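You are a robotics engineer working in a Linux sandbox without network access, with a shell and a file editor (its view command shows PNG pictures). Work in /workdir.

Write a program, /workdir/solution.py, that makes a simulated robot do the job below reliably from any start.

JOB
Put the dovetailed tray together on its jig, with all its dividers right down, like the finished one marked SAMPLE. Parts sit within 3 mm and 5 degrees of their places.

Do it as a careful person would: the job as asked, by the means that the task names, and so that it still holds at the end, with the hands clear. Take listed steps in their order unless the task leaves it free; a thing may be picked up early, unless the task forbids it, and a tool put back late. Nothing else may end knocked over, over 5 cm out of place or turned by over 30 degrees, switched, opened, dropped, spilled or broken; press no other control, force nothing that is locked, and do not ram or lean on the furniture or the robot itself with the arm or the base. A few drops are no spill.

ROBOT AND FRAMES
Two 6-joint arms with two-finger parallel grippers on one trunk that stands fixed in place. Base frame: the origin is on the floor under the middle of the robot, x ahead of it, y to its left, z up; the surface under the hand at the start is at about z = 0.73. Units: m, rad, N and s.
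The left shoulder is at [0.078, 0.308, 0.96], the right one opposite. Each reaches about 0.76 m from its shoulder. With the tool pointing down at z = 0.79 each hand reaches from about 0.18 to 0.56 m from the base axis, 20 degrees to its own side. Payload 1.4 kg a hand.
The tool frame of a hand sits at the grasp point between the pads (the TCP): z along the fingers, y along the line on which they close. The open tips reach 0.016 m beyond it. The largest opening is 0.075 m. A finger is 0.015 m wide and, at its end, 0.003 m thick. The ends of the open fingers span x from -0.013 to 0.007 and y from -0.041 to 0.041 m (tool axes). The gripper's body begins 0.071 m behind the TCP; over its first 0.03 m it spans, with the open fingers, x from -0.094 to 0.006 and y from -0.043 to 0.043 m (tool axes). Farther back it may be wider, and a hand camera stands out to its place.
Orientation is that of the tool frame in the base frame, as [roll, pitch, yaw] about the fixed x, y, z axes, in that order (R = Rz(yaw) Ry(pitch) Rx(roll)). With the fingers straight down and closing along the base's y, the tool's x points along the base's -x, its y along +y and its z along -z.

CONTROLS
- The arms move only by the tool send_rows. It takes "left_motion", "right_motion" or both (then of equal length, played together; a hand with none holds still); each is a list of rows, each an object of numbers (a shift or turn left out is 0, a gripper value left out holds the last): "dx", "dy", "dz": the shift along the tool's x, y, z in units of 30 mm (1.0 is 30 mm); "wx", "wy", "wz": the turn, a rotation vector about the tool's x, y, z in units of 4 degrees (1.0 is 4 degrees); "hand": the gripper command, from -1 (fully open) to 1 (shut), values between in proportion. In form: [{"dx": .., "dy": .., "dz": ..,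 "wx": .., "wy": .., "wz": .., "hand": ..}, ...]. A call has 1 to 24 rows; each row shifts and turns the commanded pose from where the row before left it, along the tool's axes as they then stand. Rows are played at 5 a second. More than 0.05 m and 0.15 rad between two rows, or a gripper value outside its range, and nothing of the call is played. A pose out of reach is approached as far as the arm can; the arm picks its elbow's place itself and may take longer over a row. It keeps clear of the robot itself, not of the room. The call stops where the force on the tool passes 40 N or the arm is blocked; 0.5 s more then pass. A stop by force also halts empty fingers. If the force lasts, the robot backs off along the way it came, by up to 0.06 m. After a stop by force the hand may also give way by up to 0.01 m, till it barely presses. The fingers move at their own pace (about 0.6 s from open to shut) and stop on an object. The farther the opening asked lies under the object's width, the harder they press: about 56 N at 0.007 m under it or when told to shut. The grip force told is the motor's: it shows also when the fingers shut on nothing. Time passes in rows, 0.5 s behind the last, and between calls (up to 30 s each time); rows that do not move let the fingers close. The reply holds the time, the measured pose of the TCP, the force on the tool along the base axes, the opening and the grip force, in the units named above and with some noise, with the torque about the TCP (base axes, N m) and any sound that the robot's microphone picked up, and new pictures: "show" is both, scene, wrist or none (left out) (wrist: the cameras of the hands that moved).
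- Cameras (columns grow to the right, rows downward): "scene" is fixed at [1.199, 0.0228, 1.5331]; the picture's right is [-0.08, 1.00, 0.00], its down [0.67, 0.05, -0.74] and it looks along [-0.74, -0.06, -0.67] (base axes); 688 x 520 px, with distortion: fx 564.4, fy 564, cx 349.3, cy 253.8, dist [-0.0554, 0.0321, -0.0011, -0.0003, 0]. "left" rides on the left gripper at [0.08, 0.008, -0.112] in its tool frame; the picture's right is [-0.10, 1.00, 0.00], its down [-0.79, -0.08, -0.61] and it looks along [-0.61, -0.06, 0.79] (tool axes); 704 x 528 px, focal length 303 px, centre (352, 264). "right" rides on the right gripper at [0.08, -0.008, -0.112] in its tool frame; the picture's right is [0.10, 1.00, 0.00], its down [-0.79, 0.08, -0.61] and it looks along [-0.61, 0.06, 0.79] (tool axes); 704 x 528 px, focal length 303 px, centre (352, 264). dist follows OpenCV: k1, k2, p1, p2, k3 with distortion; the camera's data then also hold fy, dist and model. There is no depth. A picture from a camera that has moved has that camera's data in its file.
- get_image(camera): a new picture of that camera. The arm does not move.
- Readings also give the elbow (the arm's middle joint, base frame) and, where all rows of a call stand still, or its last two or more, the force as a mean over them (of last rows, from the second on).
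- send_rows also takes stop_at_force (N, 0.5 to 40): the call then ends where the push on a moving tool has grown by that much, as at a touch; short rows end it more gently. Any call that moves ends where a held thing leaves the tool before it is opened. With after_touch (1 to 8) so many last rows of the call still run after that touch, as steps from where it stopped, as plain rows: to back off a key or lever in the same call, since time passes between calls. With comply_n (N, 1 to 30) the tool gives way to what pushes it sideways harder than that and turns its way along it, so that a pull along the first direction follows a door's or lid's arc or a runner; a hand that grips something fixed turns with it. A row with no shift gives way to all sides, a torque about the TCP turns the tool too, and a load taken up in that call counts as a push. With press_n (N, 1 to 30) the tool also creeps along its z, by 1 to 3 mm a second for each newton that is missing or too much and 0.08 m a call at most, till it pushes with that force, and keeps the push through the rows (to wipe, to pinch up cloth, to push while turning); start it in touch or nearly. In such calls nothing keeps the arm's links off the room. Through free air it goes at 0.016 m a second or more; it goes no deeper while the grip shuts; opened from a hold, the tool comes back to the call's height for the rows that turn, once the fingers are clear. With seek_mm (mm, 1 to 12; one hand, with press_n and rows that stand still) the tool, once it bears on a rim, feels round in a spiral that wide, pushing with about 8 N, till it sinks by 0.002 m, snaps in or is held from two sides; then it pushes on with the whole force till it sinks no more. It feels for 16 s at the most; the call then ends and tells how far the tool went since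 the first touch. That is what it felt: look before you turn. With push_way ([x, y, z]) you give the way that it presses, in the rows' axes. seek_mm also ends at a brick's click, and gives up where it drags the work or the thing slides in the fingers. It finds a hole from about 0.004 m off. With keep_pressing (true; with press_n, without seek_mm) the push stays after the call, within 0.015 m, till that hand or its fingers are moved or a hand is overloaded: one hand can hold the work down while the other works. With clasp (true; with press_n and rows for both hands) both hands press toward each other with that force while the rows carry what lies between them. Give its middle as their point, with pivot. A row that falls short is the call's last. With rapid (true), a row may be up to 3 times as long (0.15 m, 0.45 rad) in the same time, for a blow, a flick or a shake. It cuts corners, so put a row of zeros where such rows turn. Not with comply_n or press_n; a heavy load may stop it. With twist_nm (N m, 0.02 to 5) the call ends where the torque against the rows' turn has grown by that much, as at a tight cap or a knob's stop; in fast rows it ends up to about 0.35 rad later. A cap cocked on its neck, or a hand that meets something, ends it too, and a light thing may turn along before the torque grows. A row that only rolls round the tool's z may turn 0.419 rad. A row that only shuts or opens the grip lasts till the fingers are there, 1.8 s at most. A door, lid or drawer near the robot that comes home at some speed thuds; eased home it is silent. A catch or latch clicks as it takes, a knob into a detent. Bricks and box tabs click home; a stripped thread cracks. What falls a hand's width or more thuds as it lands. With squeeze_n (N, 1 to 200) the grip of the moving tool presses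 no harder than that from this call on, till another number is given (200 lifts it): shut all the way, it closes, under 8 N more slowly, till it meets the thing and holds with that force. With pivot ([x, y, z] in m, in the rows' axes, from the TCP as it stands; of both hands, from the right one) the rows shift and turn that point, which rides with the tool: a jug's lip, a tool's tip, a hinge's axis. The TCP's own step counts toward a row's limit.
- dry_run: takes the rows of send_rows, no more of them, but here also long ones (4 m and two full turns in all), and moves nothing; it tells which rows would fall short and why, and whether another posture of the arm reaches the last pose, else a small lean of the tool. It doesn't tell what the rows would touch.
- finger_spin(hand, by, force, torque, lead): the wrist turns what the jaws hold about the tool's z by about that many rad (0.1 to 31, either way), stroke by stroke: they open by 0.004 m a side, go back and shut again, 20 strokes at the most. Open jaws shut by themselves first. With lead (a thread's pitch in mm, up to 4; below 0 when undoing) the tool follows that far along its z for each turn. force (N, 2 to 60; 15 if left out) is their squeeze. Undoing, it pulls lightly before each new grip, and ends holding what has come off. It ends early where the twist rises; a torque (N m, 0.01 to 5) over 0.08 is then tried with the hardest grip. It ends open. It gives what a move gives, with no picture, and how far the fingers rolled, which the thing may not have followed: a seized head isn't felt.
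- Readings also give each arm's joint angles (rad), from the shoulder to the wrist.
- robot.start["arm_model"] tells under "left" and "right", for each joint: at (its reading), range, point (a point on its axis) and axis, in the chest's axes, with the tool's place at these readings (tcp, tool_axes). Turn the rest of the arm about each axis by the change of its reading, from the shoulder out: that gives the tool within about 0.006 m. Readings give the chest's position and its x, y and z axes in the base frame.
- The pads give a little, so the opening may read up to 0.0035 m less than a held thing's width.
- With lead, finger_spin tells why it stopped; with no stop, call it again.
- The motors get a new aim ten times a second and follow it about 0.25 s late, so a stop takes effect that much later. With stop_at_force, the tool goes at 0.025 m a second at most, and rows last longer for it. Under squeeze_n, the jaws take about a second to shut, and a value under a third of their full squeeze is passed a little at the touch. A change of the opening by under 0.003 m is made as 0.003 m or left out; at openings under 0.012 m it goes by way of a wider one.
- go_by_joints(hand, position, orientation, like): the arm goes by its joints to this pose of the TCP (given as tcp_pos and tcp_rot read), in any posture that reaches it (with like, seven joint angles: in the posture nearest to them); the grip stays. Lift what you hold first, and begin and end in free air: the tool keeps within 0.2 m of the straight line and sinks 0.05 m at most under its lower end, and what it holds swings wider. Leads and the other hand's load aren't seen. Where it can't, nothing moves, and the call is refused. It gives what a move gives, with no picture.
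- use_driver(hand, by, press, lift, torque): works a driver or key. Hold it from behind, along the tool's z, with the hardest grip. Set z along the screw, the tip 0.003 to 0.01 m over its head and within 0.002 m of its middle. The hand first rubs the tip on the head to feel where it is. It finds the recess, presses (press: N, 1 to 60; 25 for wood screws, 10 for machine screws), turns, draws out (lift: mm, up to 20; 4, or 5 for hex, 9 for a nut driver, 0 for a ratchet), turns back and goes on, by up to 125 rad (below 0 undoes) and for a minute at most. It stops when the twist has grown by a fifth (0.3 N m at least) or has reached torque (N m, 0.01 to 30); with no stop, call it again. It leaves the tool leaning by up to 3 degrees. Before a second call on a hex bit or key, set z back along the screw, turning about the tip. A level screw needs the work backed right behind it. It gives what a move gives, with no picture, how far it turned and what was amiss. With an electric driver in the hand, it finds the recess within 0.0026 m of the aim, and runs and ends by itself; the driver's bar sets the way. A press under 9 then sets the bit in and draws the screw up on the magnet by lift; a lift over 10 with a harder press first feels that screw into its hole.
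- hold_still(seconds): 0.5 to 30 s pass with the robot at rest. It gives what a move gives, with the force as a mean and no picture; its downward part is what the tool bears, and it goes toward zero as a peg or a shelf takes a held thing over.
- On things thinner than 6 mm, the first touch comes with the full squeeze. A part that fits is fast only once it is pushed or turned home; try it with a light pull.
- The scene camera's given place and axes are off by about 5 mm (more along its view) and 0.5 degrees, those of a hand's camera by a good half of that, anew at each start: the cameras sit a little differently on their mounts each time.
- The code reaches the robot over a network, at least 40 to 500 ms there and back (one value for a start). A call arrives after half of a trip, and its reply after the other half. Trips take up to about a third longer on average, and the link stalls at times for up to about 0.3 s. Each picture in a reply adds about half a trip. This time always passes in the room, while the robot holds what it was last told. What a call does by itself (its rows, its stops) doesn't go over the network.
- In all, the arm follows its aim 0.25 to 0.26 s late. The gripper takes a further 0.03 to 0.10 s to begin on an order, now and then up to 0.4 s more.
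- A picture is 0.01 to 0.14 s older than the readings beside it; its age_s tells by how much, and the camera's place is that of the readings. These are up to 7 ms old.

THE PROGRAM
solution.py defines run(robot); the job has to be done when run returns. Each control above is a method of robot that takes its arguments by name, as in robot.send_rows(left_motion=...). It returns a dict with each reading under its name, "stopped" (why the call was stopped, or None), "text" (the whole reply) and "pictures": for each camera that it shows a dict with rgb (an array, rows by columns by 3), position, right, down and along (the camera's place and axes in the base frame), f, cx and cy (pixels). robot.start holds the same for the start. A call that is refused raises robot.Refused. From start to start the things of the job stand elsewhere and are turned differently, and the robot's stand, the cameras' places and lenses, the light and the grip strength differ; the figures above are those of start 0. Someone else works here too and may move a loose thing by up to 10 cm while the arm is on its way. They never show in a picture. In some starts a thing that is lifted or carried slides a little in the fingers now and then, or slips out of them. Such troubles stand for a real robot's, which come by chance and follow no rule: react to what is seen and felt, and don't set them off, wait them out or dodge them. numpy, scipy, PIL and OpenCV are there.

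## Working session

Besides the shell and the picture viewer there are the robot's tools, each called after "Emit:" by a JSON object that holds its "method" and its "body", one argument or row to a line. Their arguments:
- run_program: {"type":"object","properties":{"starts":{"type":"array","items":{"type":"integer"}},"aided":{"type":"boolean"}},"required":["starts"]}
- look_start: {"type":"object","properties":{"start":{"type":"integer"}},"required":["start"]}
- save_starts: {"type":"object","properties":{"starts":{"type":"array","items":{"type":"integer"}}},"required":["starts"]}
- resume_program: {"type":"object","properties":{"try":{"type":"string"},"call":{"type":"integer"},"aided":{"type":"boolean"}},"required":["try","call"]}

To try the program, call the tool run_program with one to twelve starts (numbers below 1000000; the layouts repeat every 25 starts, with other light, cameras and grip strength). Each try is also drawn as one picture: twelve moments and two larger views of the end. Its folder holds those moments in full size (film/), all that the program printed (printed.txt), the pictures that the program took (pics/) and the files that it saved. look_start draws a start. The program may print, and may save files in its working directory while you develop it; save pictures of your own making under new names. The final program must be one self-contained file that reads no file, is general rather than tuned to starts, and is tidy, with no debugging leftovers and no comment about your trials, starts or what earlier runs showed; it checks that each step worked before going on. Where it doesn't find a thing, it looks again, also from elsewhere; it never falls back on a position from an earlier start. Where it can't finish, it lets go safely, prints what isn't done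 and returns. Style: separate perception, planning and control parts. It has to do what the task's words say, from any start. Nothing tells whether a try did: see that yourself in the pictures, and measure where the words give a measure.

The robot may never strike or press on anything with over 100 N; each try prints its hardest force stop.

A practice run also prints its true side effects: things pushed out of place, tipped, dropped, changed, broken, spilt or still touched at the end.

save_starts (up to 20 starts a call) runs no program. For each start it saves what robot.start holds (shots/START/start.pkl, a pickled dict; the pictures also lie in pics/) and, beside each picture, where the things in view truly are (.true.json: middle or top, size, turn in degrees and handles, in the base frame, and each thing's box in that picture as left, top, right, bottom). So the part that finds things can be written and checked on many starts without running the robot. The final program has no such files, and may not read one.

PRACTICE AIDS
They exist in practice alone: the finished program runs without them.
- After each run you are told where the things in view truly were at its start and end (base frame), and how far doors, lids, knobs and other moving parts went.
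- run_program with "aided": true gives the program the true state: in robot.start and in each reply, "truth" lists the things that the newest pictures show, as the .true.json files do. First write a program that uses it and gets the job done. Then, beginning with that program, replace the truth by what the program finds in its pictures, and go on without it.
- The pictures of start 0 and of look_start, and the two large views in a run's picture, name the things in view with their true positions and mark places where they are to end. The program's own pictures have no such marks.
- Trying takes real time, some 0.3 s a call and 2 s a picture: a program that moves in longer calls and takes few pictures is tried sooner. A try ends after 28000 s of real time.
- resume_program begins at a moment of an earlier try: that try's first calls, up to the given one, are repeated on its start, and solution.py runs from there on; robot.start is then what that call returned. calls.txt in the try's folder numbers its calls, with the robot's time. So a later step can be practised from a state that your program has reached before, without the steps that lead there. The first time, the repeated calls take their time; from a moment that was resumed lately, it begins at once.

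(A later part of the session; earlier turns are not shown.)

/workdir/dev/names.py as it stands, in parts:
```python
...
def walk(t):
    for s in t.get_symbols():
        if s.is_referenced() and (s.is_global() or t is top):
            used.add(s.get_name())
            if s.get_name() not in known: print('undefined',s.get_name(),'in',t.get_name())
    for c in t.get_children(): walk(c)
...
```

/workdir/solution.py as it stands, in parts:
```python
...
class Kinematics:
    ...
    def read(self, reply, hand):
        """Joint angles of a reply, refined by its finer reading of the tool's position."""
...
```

Emit:
{"method": "run_program", "body": {
  "starts": [911,912,913,915,916,917,918,919,920,921,923,924]
}}

```text
start 911: the program ran to its end; ended at 809 s after 477 calls; force stops 0; side effects: none; picture: runs/031_start911/film.png
truly, at the start (base frame, m): tray side middle [0.51, 0.395, 0.78], turned 0.0 degrees; tray side middle [0.51, 0.345, 0.78], turned 0.0 degrees; tray end middle [0.48, -0.261, 0.784], turned -90.0 degrees; tray end middle [0.48, -0.306, 0.784], turned -90.0 degrees; long divider middle [0.51, 0.299, 0.78], turned 0.0 degrees; long divider middle [0.51, 0.255, 0.78], turned 0.0 degrees; short divider middle [0.48, -0.113, 0.78], turned 0.0 degrees; short divider middle [0.48, -0.149, 0.78], turned 0.0 degrees; short divider middle [0.48, -0.185, 0.78], turned 0.0 degrees; short divider middle [0.48, -0.221, 0.78], turned 0.0 degrees; tray bottom middle [0.48, 0.055, 0.756], turned -90.0 degrees; dovetail jig board middle [0.51, 0.055, 0.752], turned -90.0 degrees
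truly, at the end (base frame, m): tray side middle [0.408, 0.056, 0.782], turned -90.0 degrees; tray side middle [0.551, 0.055, 0.782], turned 90.0 degrees; tray end middle [0.479, -0.049, 0.786], turned 90.0 degrees; tray end middle [0.479, 0.159, 0.786], turned -90.0 degrees; long divider middle [0.458, 0.055, 0.782], turned -90.0 degrees; long divider middle [0.501, 0.055, 0.782], turned -90.0 degrees; short divider middle [0.479, 0.076, 0.782], turned 0.0 degrees; short divider middle [0.479, 0.035, 0.782], turned 0.0 degrees; short divider middle [0.48, -0.004, 0.782], turned 0.0 degrees; short divider middle [0.479, 0.115, 0.782], turned 0.0 degrees; tray bottom middle [0.48, 0.055, 0.756], turned -90.0 degrees; dovetail jig board middle [0.51, 0.055, 0.752], turned -90.0 degrees
The tray is assembled.

start 912: the program ran to its end; ended at 752 s after 441 calls; force stops 0; side effects: none; picture: runs/031_start912/film.png
truly, at the start (base frame, m): tray side middle [0.51, 0.345, 0.78], turned 0.0 degrees; tray side middle [0.51, 0.295, 0.78], turned 0.0 degrees; tray end middle [0.48, -0.311, 0.784], turned -90.0 degrees; tray end middle [0.48, -0.356, 0.784], turned -90.0 degrees; long divider middle [0.51, 0.249, 0.78], turned 0.0 degrees; long divider middle [0.51, 0.205, 0.78], turned 0.0 degrees; short divider middle [0.48, -0.163, 0.78], turned 0.0 degrees; short divider middle [0.48, -0.199, 0.78], turned 0.0 degrees; short divider middle [0.48, -0.235, 0.78], turned 0.0 degrees; short divider middle [0.48, -0.271, 0.78], turned 0.0 degrees
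truly, at the end (base frame, m): tray side middle [0.408, 0.005, 0.782], turned -90.0 degrees; tray side middle [0.551, 0.005, 0.782], turned 90.0 degrees; tray end middle [0.479, -0.099, 0.786], turned 90.0 degrees; tray end middle [0.479, 0.109, 0.786], turned -90.0 degrees; long divider middle [0.458, 0.005, 0.782], turned -90.0 degrees; long divider middle [0.501, 0.005, 0.782], turned -90.0 degrees; short divider middle [0.48, 0.065, 0.782], turned 0.0 degrees; short divider middle [0.48, 0.025, 0.782], turned 0.0 degrees; short divider middle [0.479, -0.015, 0.782], turned 0.0 degrees; short divider middle [0.48, -0.055, 0.782], turned 0.0 degrees
The tray is assembled.

start 913: the program ran to its end; ended at 650 s after 484 calls; force stops 0; side effects: none; picture: runs/031_start913/film.png
truly, at the start (base frame, m): tray side middle [0.51, 0.395, 0.78], turned 0.0 degrees; tray side middle [0.51, 0.345, 0.78], turned 0.0 degrees; tray end middle [0.48, -0.261, 0.784], turned -90.0 degrees; tray end middle [0.48, -0.306, 0.784], turned -90.0 degrees; long divider middle [0.51, 0.299, 0.78], turned 0.0 degrees; long divider middle [0.51, 0.255, 0.78], turned 0.0 degrees; short divider middle [0.48, -0.113, 0.78], turned 0.0 degrees; short divider middle [0.48, -0.149, 0.78], turned 0.0 degrees; short divider middle [0.48, -0.185, 0.78], turned 0.0 degrees; short divider middle [0.48, -0.221, 0.78], turned 0.0 degrees
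truly, at the end (base frame, m): tray side middle [0.408, 0.055, 0.782], turned -90.0 degrees; tray side middle [0.551, 0.055, 0.782], turned 90.0 degrees; tray end middle [0.479, -0.049, 0.786], turned 90.0 degrees; tray end middle [0.479, 0.159, 0.786], turned -90.0 degrees; long divider middle [0.458, 0.055, 0.782], turned -90.0 degrees; long divider middle [0.501, 0.055, 0.782], turned -90.0 degrees; short divider middle [0.48, 0.075, 0.782], turned 0.0 degrees; short divider middle [0.48, 0.035, 0.782], turned 0.0 degrees; short divider middle [0.479, -0.005, 0.782], turned 0.0 degrees; short divider middle [0.48, 0.115, 0.782], turned 0.0 degrees; tray bottom middle [0.48, 0.055, 0.756], turned -90.0 degrees; dovetail jig board middle [0.51, 0.055, 0.752], turned -90.0 degrees
The tray is assembled.

start 915: the program ran to its end; ended at 618 s after 471 calls; force stops 0; side effects: none; picture: runs/031_start915/film.png
truly, at the start (base frame, m): tray side middle [0.51, 0.345, 0.78], turned 0.0 degrees; tray side middle [0.51, 0.295, 0.78], turned 0.0 degrees; tray end middle [0.48, -0.311, 0.784], turned -90.0 degrees; tray end middle [0.48, -0.356, 0.784], turned -90.0 degrees; long divider middle [0.51, 0.249, 0.78], turned 0.0 degrees; long divider middle [0.51, 0.205, 0.78], turned 0.0 degrees; short divider middle [0.48, -0.163, 0.78], turned 0.0 degrees; short divider middle [0.48, -0.199, 0.78], turned 0.0 degrees; short divider middle [0.48, -0.235, 0.78], turned 0.0 degrees; short divider middle [0.48, -0.271, 0.78], turned 0.0 degrees; tray bottom middle [0.48, 0.005, 0.756], turned -90.0 degrees; dovetail jig board middle [0.51, 0.005, 0.752], turned -90.0 degrees
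truly, at the end (base frame, m): tray side middle [0.408, 0.005, 0.782], turned -90.0 degrees; tray side middle [0.551, 0.005, 0.782], turned 90.0 degrees; tray end middle [0.479, -0.099, 0.786], turned 90.0 degrees; tray end middle [0.479, 0.109, 0.786], turned -90.0 degrees; long divider middle [0.458, 0.005, 0.782], turned -90.0 degrees; long divider middle [0.501, 0.005, 0.782], turned -90.0 degrees; short divider middle [0.48, 0.065, 0.782], turned 0.0 degrees; short divider middle [0.48, 0.025, 0.782], turned 0.0 degrees; short divider middle [0.479, -0.015, 0.782], turned 0.0 degrees; short divider middle [0.479, -0.055, 0.782], turned 0.0 degrees
The tray is assembled.

start 916: the program ran to its end; ended at 749 s after 474 calls; force stops 0; side effects: none; picture: runs/031_start916/film.png
truly, at the start (base frame, m): tray side middle [0.56, 0.345, 0.78], turned 0.0 degrees; tray side middle [0.56, 0.295, 0.78], turned 0.0 degrees; tray end middle [0.53, -0.311, 0.784], turned -90.0 degrees; tray end middle [0.53, -0.356, 0.784], turned -90.0 degrees; long divider middle [0.56, 0.249, 0.78], turned 0.0 degrees; long divider middle [0.56, 0.205, 0.78], turned 0.0 degrees; short divider middle [0.53, -0.163, 0.78], turned 0.0 degrees; short divider middle [0.53, -0.199, 0.78], turned 0.0 degrees; short divider middle [0.53, -0.235, 0.78], turned 0.0 degrees; short divider middle [0.53, -0.271, 0.78], turned 0.0 degrees
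truly, at the end (base frame, m): tray side middle [0.458, 0.005, 0.782], turned -90.0 degrees; tray side middle [0.601, 0.005, 0.782], turned 90.0 degrees; tray end middle [0.529, -0.099, 0.786], turned 90.0 degrees; tray end middle [0.529, 0.109, 0.786], turned -90.0 degrees; long divider middle [0.508, 0.005, 0.782], turned -90.0 degrees; long divider middle [0.551, 0.005, 0.782], turned -90.0 degrees; short divider middle [0.529, 0.025, 0.782], turned 0.0 degrees; short divider middle [0.529, -0.016, 0.782], turned 0.0 degrees; short divider middle [0.53, 0.065, 0.782], turned 0.0 degrees; short divider middle [0.529, -0.055, 0.782], turned 0.0 degrees
The tray is assembled.

start 917: the program ran to its end; ended at 806 s after 578 calls; force stops 0; side effects: none; picture: runs/031_start917/film.png
truly, at the start (base frame, m): tray side middle [0.56, 0.345, 0.78], turned 0.0 degrees; tray side middle [0.56, 0.295, 0.78], turned 0.0 degrees; tray end middle [0.53, -0.311, 0.784], turned -90.0 degrees; tray end middle [0.53, -0.356, 0.784], turned -90.0 degrees; long divider middle [0.56, 0.249, 0.78], turned 0.0 degrees; long divider middle [0.56, 0.205, 0.78], turned 0.0 degrees; short divider middle [0.53, -0.163, 0.78], turned 0.0 degrees; short divider middle [0.53, -0.199, 0.78], turned 0.0 degrees; short divider middle [0.53, -0.235, 0.78], turned 0.0 degrees; short divider middle [0.53, -0.271, 0.78], turned 0.0 degrees
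truly, at the end (base frame, m): tray side middle [0.458, 0.006, 0.782], turned -90.0 degrees; tray side middle [0.601, 0.005, 0.782], turned 90.0 degrees; tray end middle [0.529, -0.099, 0.786], turned 90.0 degrees; tray end middle [0.529, 0.109, 0.786], turned -90.0 degrees; long divider middle [0.508, 0.005, 0.782], turned -90.0 degrees; long divider middle [0.551, 0.005, 0.782], turned -90.0 degrees; short divider middle [0.529, 0.026, 0.782], turned 0.0 degrees; short divider middle [0.529, -0.015, 0.782], turned 0.0 degrees; short divider middle [0.529, -0.054, 0.782], turned 0.0 degrees; short divider middle [0.53, 0.066, 0.782], turned 0.0 degrees
The tray is assembled.

start 918: the program ran to its end; ended at 710 s after 435 calls; force stops 0; side effects: none; picture: runs/031_start918/film.png
truly, at the start (base frame, m): tray side middle [0.56, 0.295, 0.78], turned 0.0 degrees; tray side middle [0.56, 0.245, 0.78], turned 0.0 degrees; tray end middle [0.53, -0.361, 0.784], turned -90.0 degrees; tray end middle [0.53, -0.406, 0.784], turned -90.0 degrees; long divider middle [0.56, 0.199, 0.78], turned 0.0 degrees; long divider middle [0.56, 0.155, 0.78], turned 0.0 degrees; short divider middle [0.53, -0.213, 0.78], turned 0.0 degrees; short divider middle [0.53, -0.249, 0.78], turned 0.0 degrees; short divider middle [0.53, -0.285, 0.78], turned 0.0 degrees; short divider middle [0.53, -0.321, 0.78], turned 0.0 degrees
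truly, at the end (base frame, m): tray side middle [0.458, -0.045, 0.782], turned -90.0 degrees; tray side middle [0.601, -0.045, 0.782], turned 90.0 degrees; tray end middle [0.529, -0.149, 0.786], turned 90.0 degrees; tray end middle [0.529, 0.059, 0.786], turned -90.0 degrees; long divider middle [0.508, -0.045, 0.782], turned -90.0 degrees; long divider middle [0.551, -0.045, 0.782], turned -90.0 degrees; short divider middle [0.529, 0.015, 0.782], turned 0.0 degrees; short divider middle [0.53, -0.025, 0.782], turned 0.0 degrees; short divider middle [0.529, -0.065, 0.782], turned 0.0 degrees; short divider middle [0.529, -0.105, 0.782], turned 0.0 degrees
The tray is assembled.

start 919: the program ran to its end; ended at 822 s after 493 calls; force stops 0; side effects: none; picture: runs/031_start919/film.png
truly, at the start (base frame, m): tray side middle [0.51, 0.395, 0.78], turned 0.0 degrees; tray side middle [0.51, 0.345, 0.78], turned 0.0 degrees; tray end middle [0.48, -0.261, 0.784], turned -90.0 degrees; tray end middle [0.48, -0.306, 0.784], turned -90.0 degrees; long divider middle [0.51, 0.299, 0.78], turned 0.0 degrees; long divider middle [0.51, 0.255, 0.78], turned 0.0 degrees; short divider middle [0.48, -0.113, 0.78], turned 0.0 degrees; short divider middle [0.48, -0.149, 0.78], turned 0.0 degrees; short divider middle [0.48, -0.185, 0.78], turned 0.0 degrees; short divider middle [0.48, -0.221, 0.78], turned 0.0 degrees
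truly, at the end (base frame, m): tray side middle [0.408, 0.055, 0.782], turned -90.0 degrees; tray side middle [0.551, 0.055, 0.782], turned 90.0 degrees; tray end middle [0.479, -0.049, 0.786], turned 90.0 degrees; tray end middle [0.479, 0.159, 0.786], turned -90.0 degrees; long divider middle [0.458, 0.055, 0.782], turned -90.0 degrees; long divider middle [0.501, 0.055, 0.782], turned -90.0 degrees; short divider middle [0.48, 0.075, 0.782], turned 0.0 degrees; short divider middle [0.479, 0.035, 0.782], turned 0.0 degrees; short divider middle [0.479, -0.005, 0.782], turned 0.0 degrees; short divider middle [0.48, 0.115, 0.782], turned 0.0 degrees; tray bottom middle [0.48, 0.055, 0.756], turned -90.0 degrees
The tray is assembled.

start 920: the program ran to its end; ended at 616 s after 483 calls; force stops 0; side effects: none; picture: runs/031_start920/film.png
truly, at the start (base frame, m): tray side middle [0.56, 0.345, 0.78], turned 0.0 degrees; tray side middle [0.56, 0.295, 0.78], turned 0.0 degrees; tray end middle [0.53, -0.311, 0.784], turned -90.0 degrees; tray end middle [0.53, -0.356, 0.784], turned -90.0 degrees; long divider middle [0.56, 0.249, 0.78], turned 0.0 degrees; long divider middle [0.56, 0.205, 0.78], turned 0.0 degrees; short divider middle [0.53, -0.163, 0.78], turned 0.0 degrees; short divider middle [0.53, -0.199, 0.78], turned 0.0 degrees; short divider middle [0.53, -0.235, 0.78], turned 0.0 degrees; short divider middle [0.53, -0.271, 0.78], turned 0.0 degrees
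truly, at the end (base frame, m): tray side middle [0.458, 0.005, 0.782], turned -90.0 degrees; tray side middle [0.601, 0.005, 0.782], turned 90.0 degrees; tray end middle [0.529, -0.099, 0.786], turned 90.0 degrees; tray end middle [0.529, 0.109, 0.786], turned -90.0 degrees; long divider middle [0.508, 0.005, 0.782], turned -90.0 degrees; long divider middle [0.551, 0.005, 0.782], turned -90.0 degrees; short divider middle [0.529, 0.025, 0.782], turned 0.0 degrees; short divider middle [0.529, -0.015, 0.782], turned 0.0 degrees; short divider middle [0.53, -0.055, 0.782], turned 0.0 degrees; short divider middle [0.529, 0.065, 0.782], turned 0.0 degrees
The tray is assembled.

start 921: the program ran to its end; ended at 665 s after 509 calls; force stops 0; side effects: none; picture: runs/031_start921/film.png
truly, at the start (base frame, m): tray side middle [0.56, 0.395, 0.78], turned 0.0 degrees; tray side middle [0.56, 0.345, 0.78], turned 0.0 degrees; tray end middle [0.53, -0.261, 0.784], turned -90.0 degrees; tray end middle [0.53, -0.306, 0.784], turned -90.0 degrees; long divider middle [0.56, 0.299, 0.78], turned 0.0 degrees; long divider middle [0.56, 0.255, 0.78], turned 0.0 degrees; short divider middle [0.53, -0.113, 0.78], turned 0.0 degrees; short divider middle [0.53, -0.149, 0.78], turned 0.0 degrees; short divider middle [0.53, -0.185, 0.78], turned 0.0 degrees; short divider middle [0.53, -0.221, 0.78], turned 0.0 degrees
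truly, at the end (base frame, m): tray side middle [0.459, 0.055, 0.782], turned -90.0 degrees; tray side middle [0.601, 0.054, 0.782], turned 90.0 degrees; tray end middle [0.529, -0.049, 0.786], turned 90.0 degrees; tray end middle [0.53, 0.159, 0.786], turned -90.0 degrees; long divider middle [0.508, 0.055, 0.782], turned -90.0 degrees; long divider middle [0.551, 0.054, 0.782], turned -90.0 degrees; short divider middle [0.529, 0.034, 0.782], turned 0.0 degrees; short divider middle [0.529, -0.005, 0.782], turned 0.0 degrees; short divider middle [0.53, 0.115, 0.782], turned 0.0 degrees; short divider middle [0.529, 0.075, 0.782], turned 0.0 degrees
The tray is assembled.

start 923: the program ran to its end; ended at 666 s after 440 calls; force stops 0; side effects: none; picture: runs/031_start923/film.png
truly, at the start (base frame, m): tray side middle [0.56, 0.245, 0.78], turned 0.0 degrees; tray side middle [0.56, 0.195, 0.78], turned 0.0 degrees; tray end middle [0.53, -0.411, 0.784], turned -90.0 degrees; tray end middle [0.53, -0.456, 0.784], turned -90.0 degrees; long divider middle [0.56, 0.149, 0.78], turned 0.0 degrees; long divider middle [0.56, 0.105, 0.78], turned 0.0 degrees; short divider middle [0.53, -0.263, 0.78], turned 0.0 degrees; short divider middle [0.53, -0.299, 0.78], turned 0.0 degrees; short divider middle [0.53, -0.335, 0.78], turned 0.0 degrees; short divider middle [0.53, -0.371, 0.78], turned 0.0 degrees
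truly, at the end (base frame, m): tray side middle [0.459, -0.095, 0.782], turned -90.0 degrees; tray side middle [0.601, -0.095, 0.782], turned 90.0 degrees; tray end middle [0.53, -0.199, 0.786], turned 90.0 degrees; tray end middle [0.53, 0.009, 0.786], turned -90.0 degrees; long divider middle [0.508, -0.095, 0.782], turned -90.0 degrees; long divider middle [0.551, -0.095, 0.782], turned 90.0 degrees; short divider middle [0.53, -0.035, 0.782], turned 0.0 degrees; short divider middle [0.53, -0.075, 0.782], turned 0.0 degrees; short divider middle [0.53, -0.115, 0.782], turned 0.0 degrees; short divider middle [0.53, -0.155, 0.782], turned 0.0 degrees; tray bottom middle [0.53, -0.095, 0.756], turned -90.0 degrees; dovetail jig board middle [0.56, -0.095, 0.752], turned -90.0 degrees
The tray is assembled.

start 924: the program ran to its end; ended at 718 s after 528 calls; force stops 0; side effects: none; picture: runs/031_start924/film.png
truly, at the start (base frame, m): tray side middle [0.51, 0.345, 0.78], turned 0.0 degrees; tray side middle [0.51, 0.295, 0.78], turned 0.0 degrees; tray end middle [0.48, -0.311, 0.784], turned -90.0 degrees; tray end middle [0.48, -0.356, 0.784], turned -90.0 degrees; long divider middle [0.51, 0.249, 0.78], turned 0.0 degrees; long divider middle [0.51, 0.205, 0.78], turned 0.0 degrees; short divider middle [0.48, -0.163, 0.78], turned 0.0 degrees; short divider middle [0.48, -0.199, 0.78], turned 0.0 degrees; short divider middle [0.48, -0.235, 0.78], turned 0.0 degrees; short divider middle [0.48, -0.271, 0.78], turned 0.0 degrees
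truly, at the end (base frame, m): tray side middle [0.408, 0.005, 0.782], turned -90.0 degrees; tray side middle [0.55, 0.005, 0.782], turned 90.0 degrees; tray end middle [0.479, -0.099, 0.786], turned 90.0 degrees; tray end middle [0.479, 0.109, 0.786], turned -90.0 degrees; long divider middle [0.501, 0.004, 0.782], turned -90.0 degrees; long divider middle [0.458, 0.004, 0.782], turned -90.0 degrees; short divider middle [0.479, 0.065, 0.782], turned 0.0 degrees; short divider middle [0.479, 0.024, 0.782], turned 0.0 degrees; short divider middle [0.479, -0.015, 0.782], turned 0.0 degrees; short divider middle [0.479, -0.055, 0.782], turned 0.0 degrees
Trouble: stopped in row 10 (right hand): the held thing left the tool; the commanded pose is now the measured one
The tray is assembled.
```

```bash
cd /workdir; cmp solution.py dev/final_030.py && echo same; python - <<'E'
import glob,cv2,numpy as np
ims=[]
for r in ('030_start800','031_start921'):
    f=sorted(glob.glob(f'/workdir/runs/{r}/pics/*scene*.png'))[-1];im=cv2.imread(f)
    ims.append(cv2.resize(im[230:470,200:500],None,fx=2.1,fy=2.1,interpolation=cv2.INTER_CUBIC))
cv2.imwrite('/workdir/pics/end_check.png',np.hstack(ims))
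E
```

```text
same
```

View /workdir/pics/end_check.png

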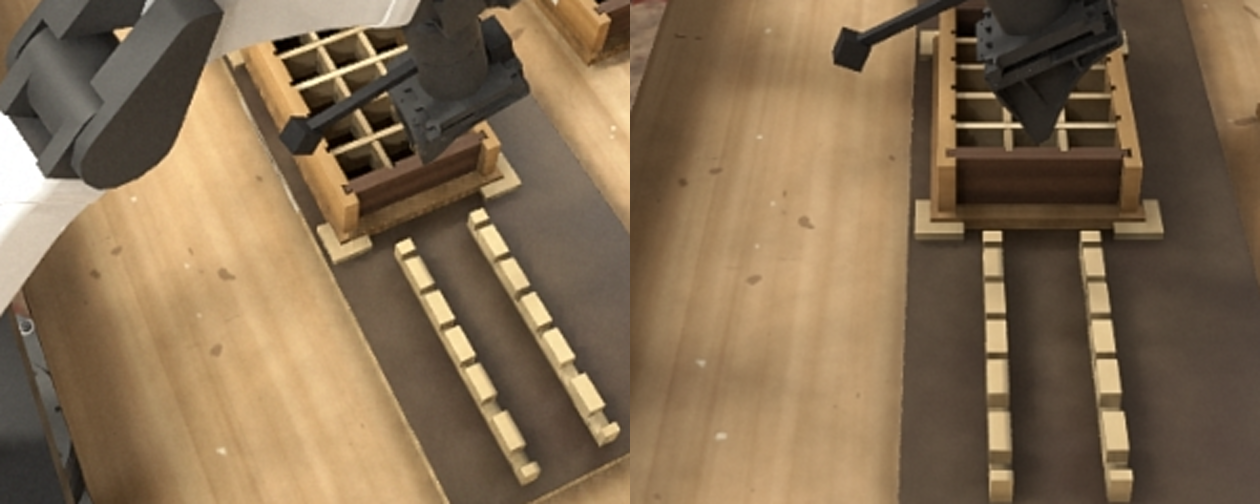

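```bash
cd /workdir && cmp solution.py dev/final_030.py && echo identical && wc -l solution.py && python -c "
import ast,sys
src=open('solution.py').read()
t=ast.parse(src)
print('run defined:', any(isinstance(n,ast.FunctionDef) and n.name=='run' for n in t.body))
print('imports:', sorted({(a.name if isinstance(n,ast.Import) else n.module) for n in ast.walk(t) if isinstance(n,(ast.Import,ast.ImportFrom)) for a in n.names}))
" && grep -nE "open\(|truth|pickle|imwrite|\.save\(|np\.load" solution.py | head
```

```text
identical
2391 solution.py
run defined: True
imports: ['collections', 'contextlib', 'cv2', 'itertools', 'math', 'numpy', 'scipy.spatial', 'scipy.spatial.transform']
```

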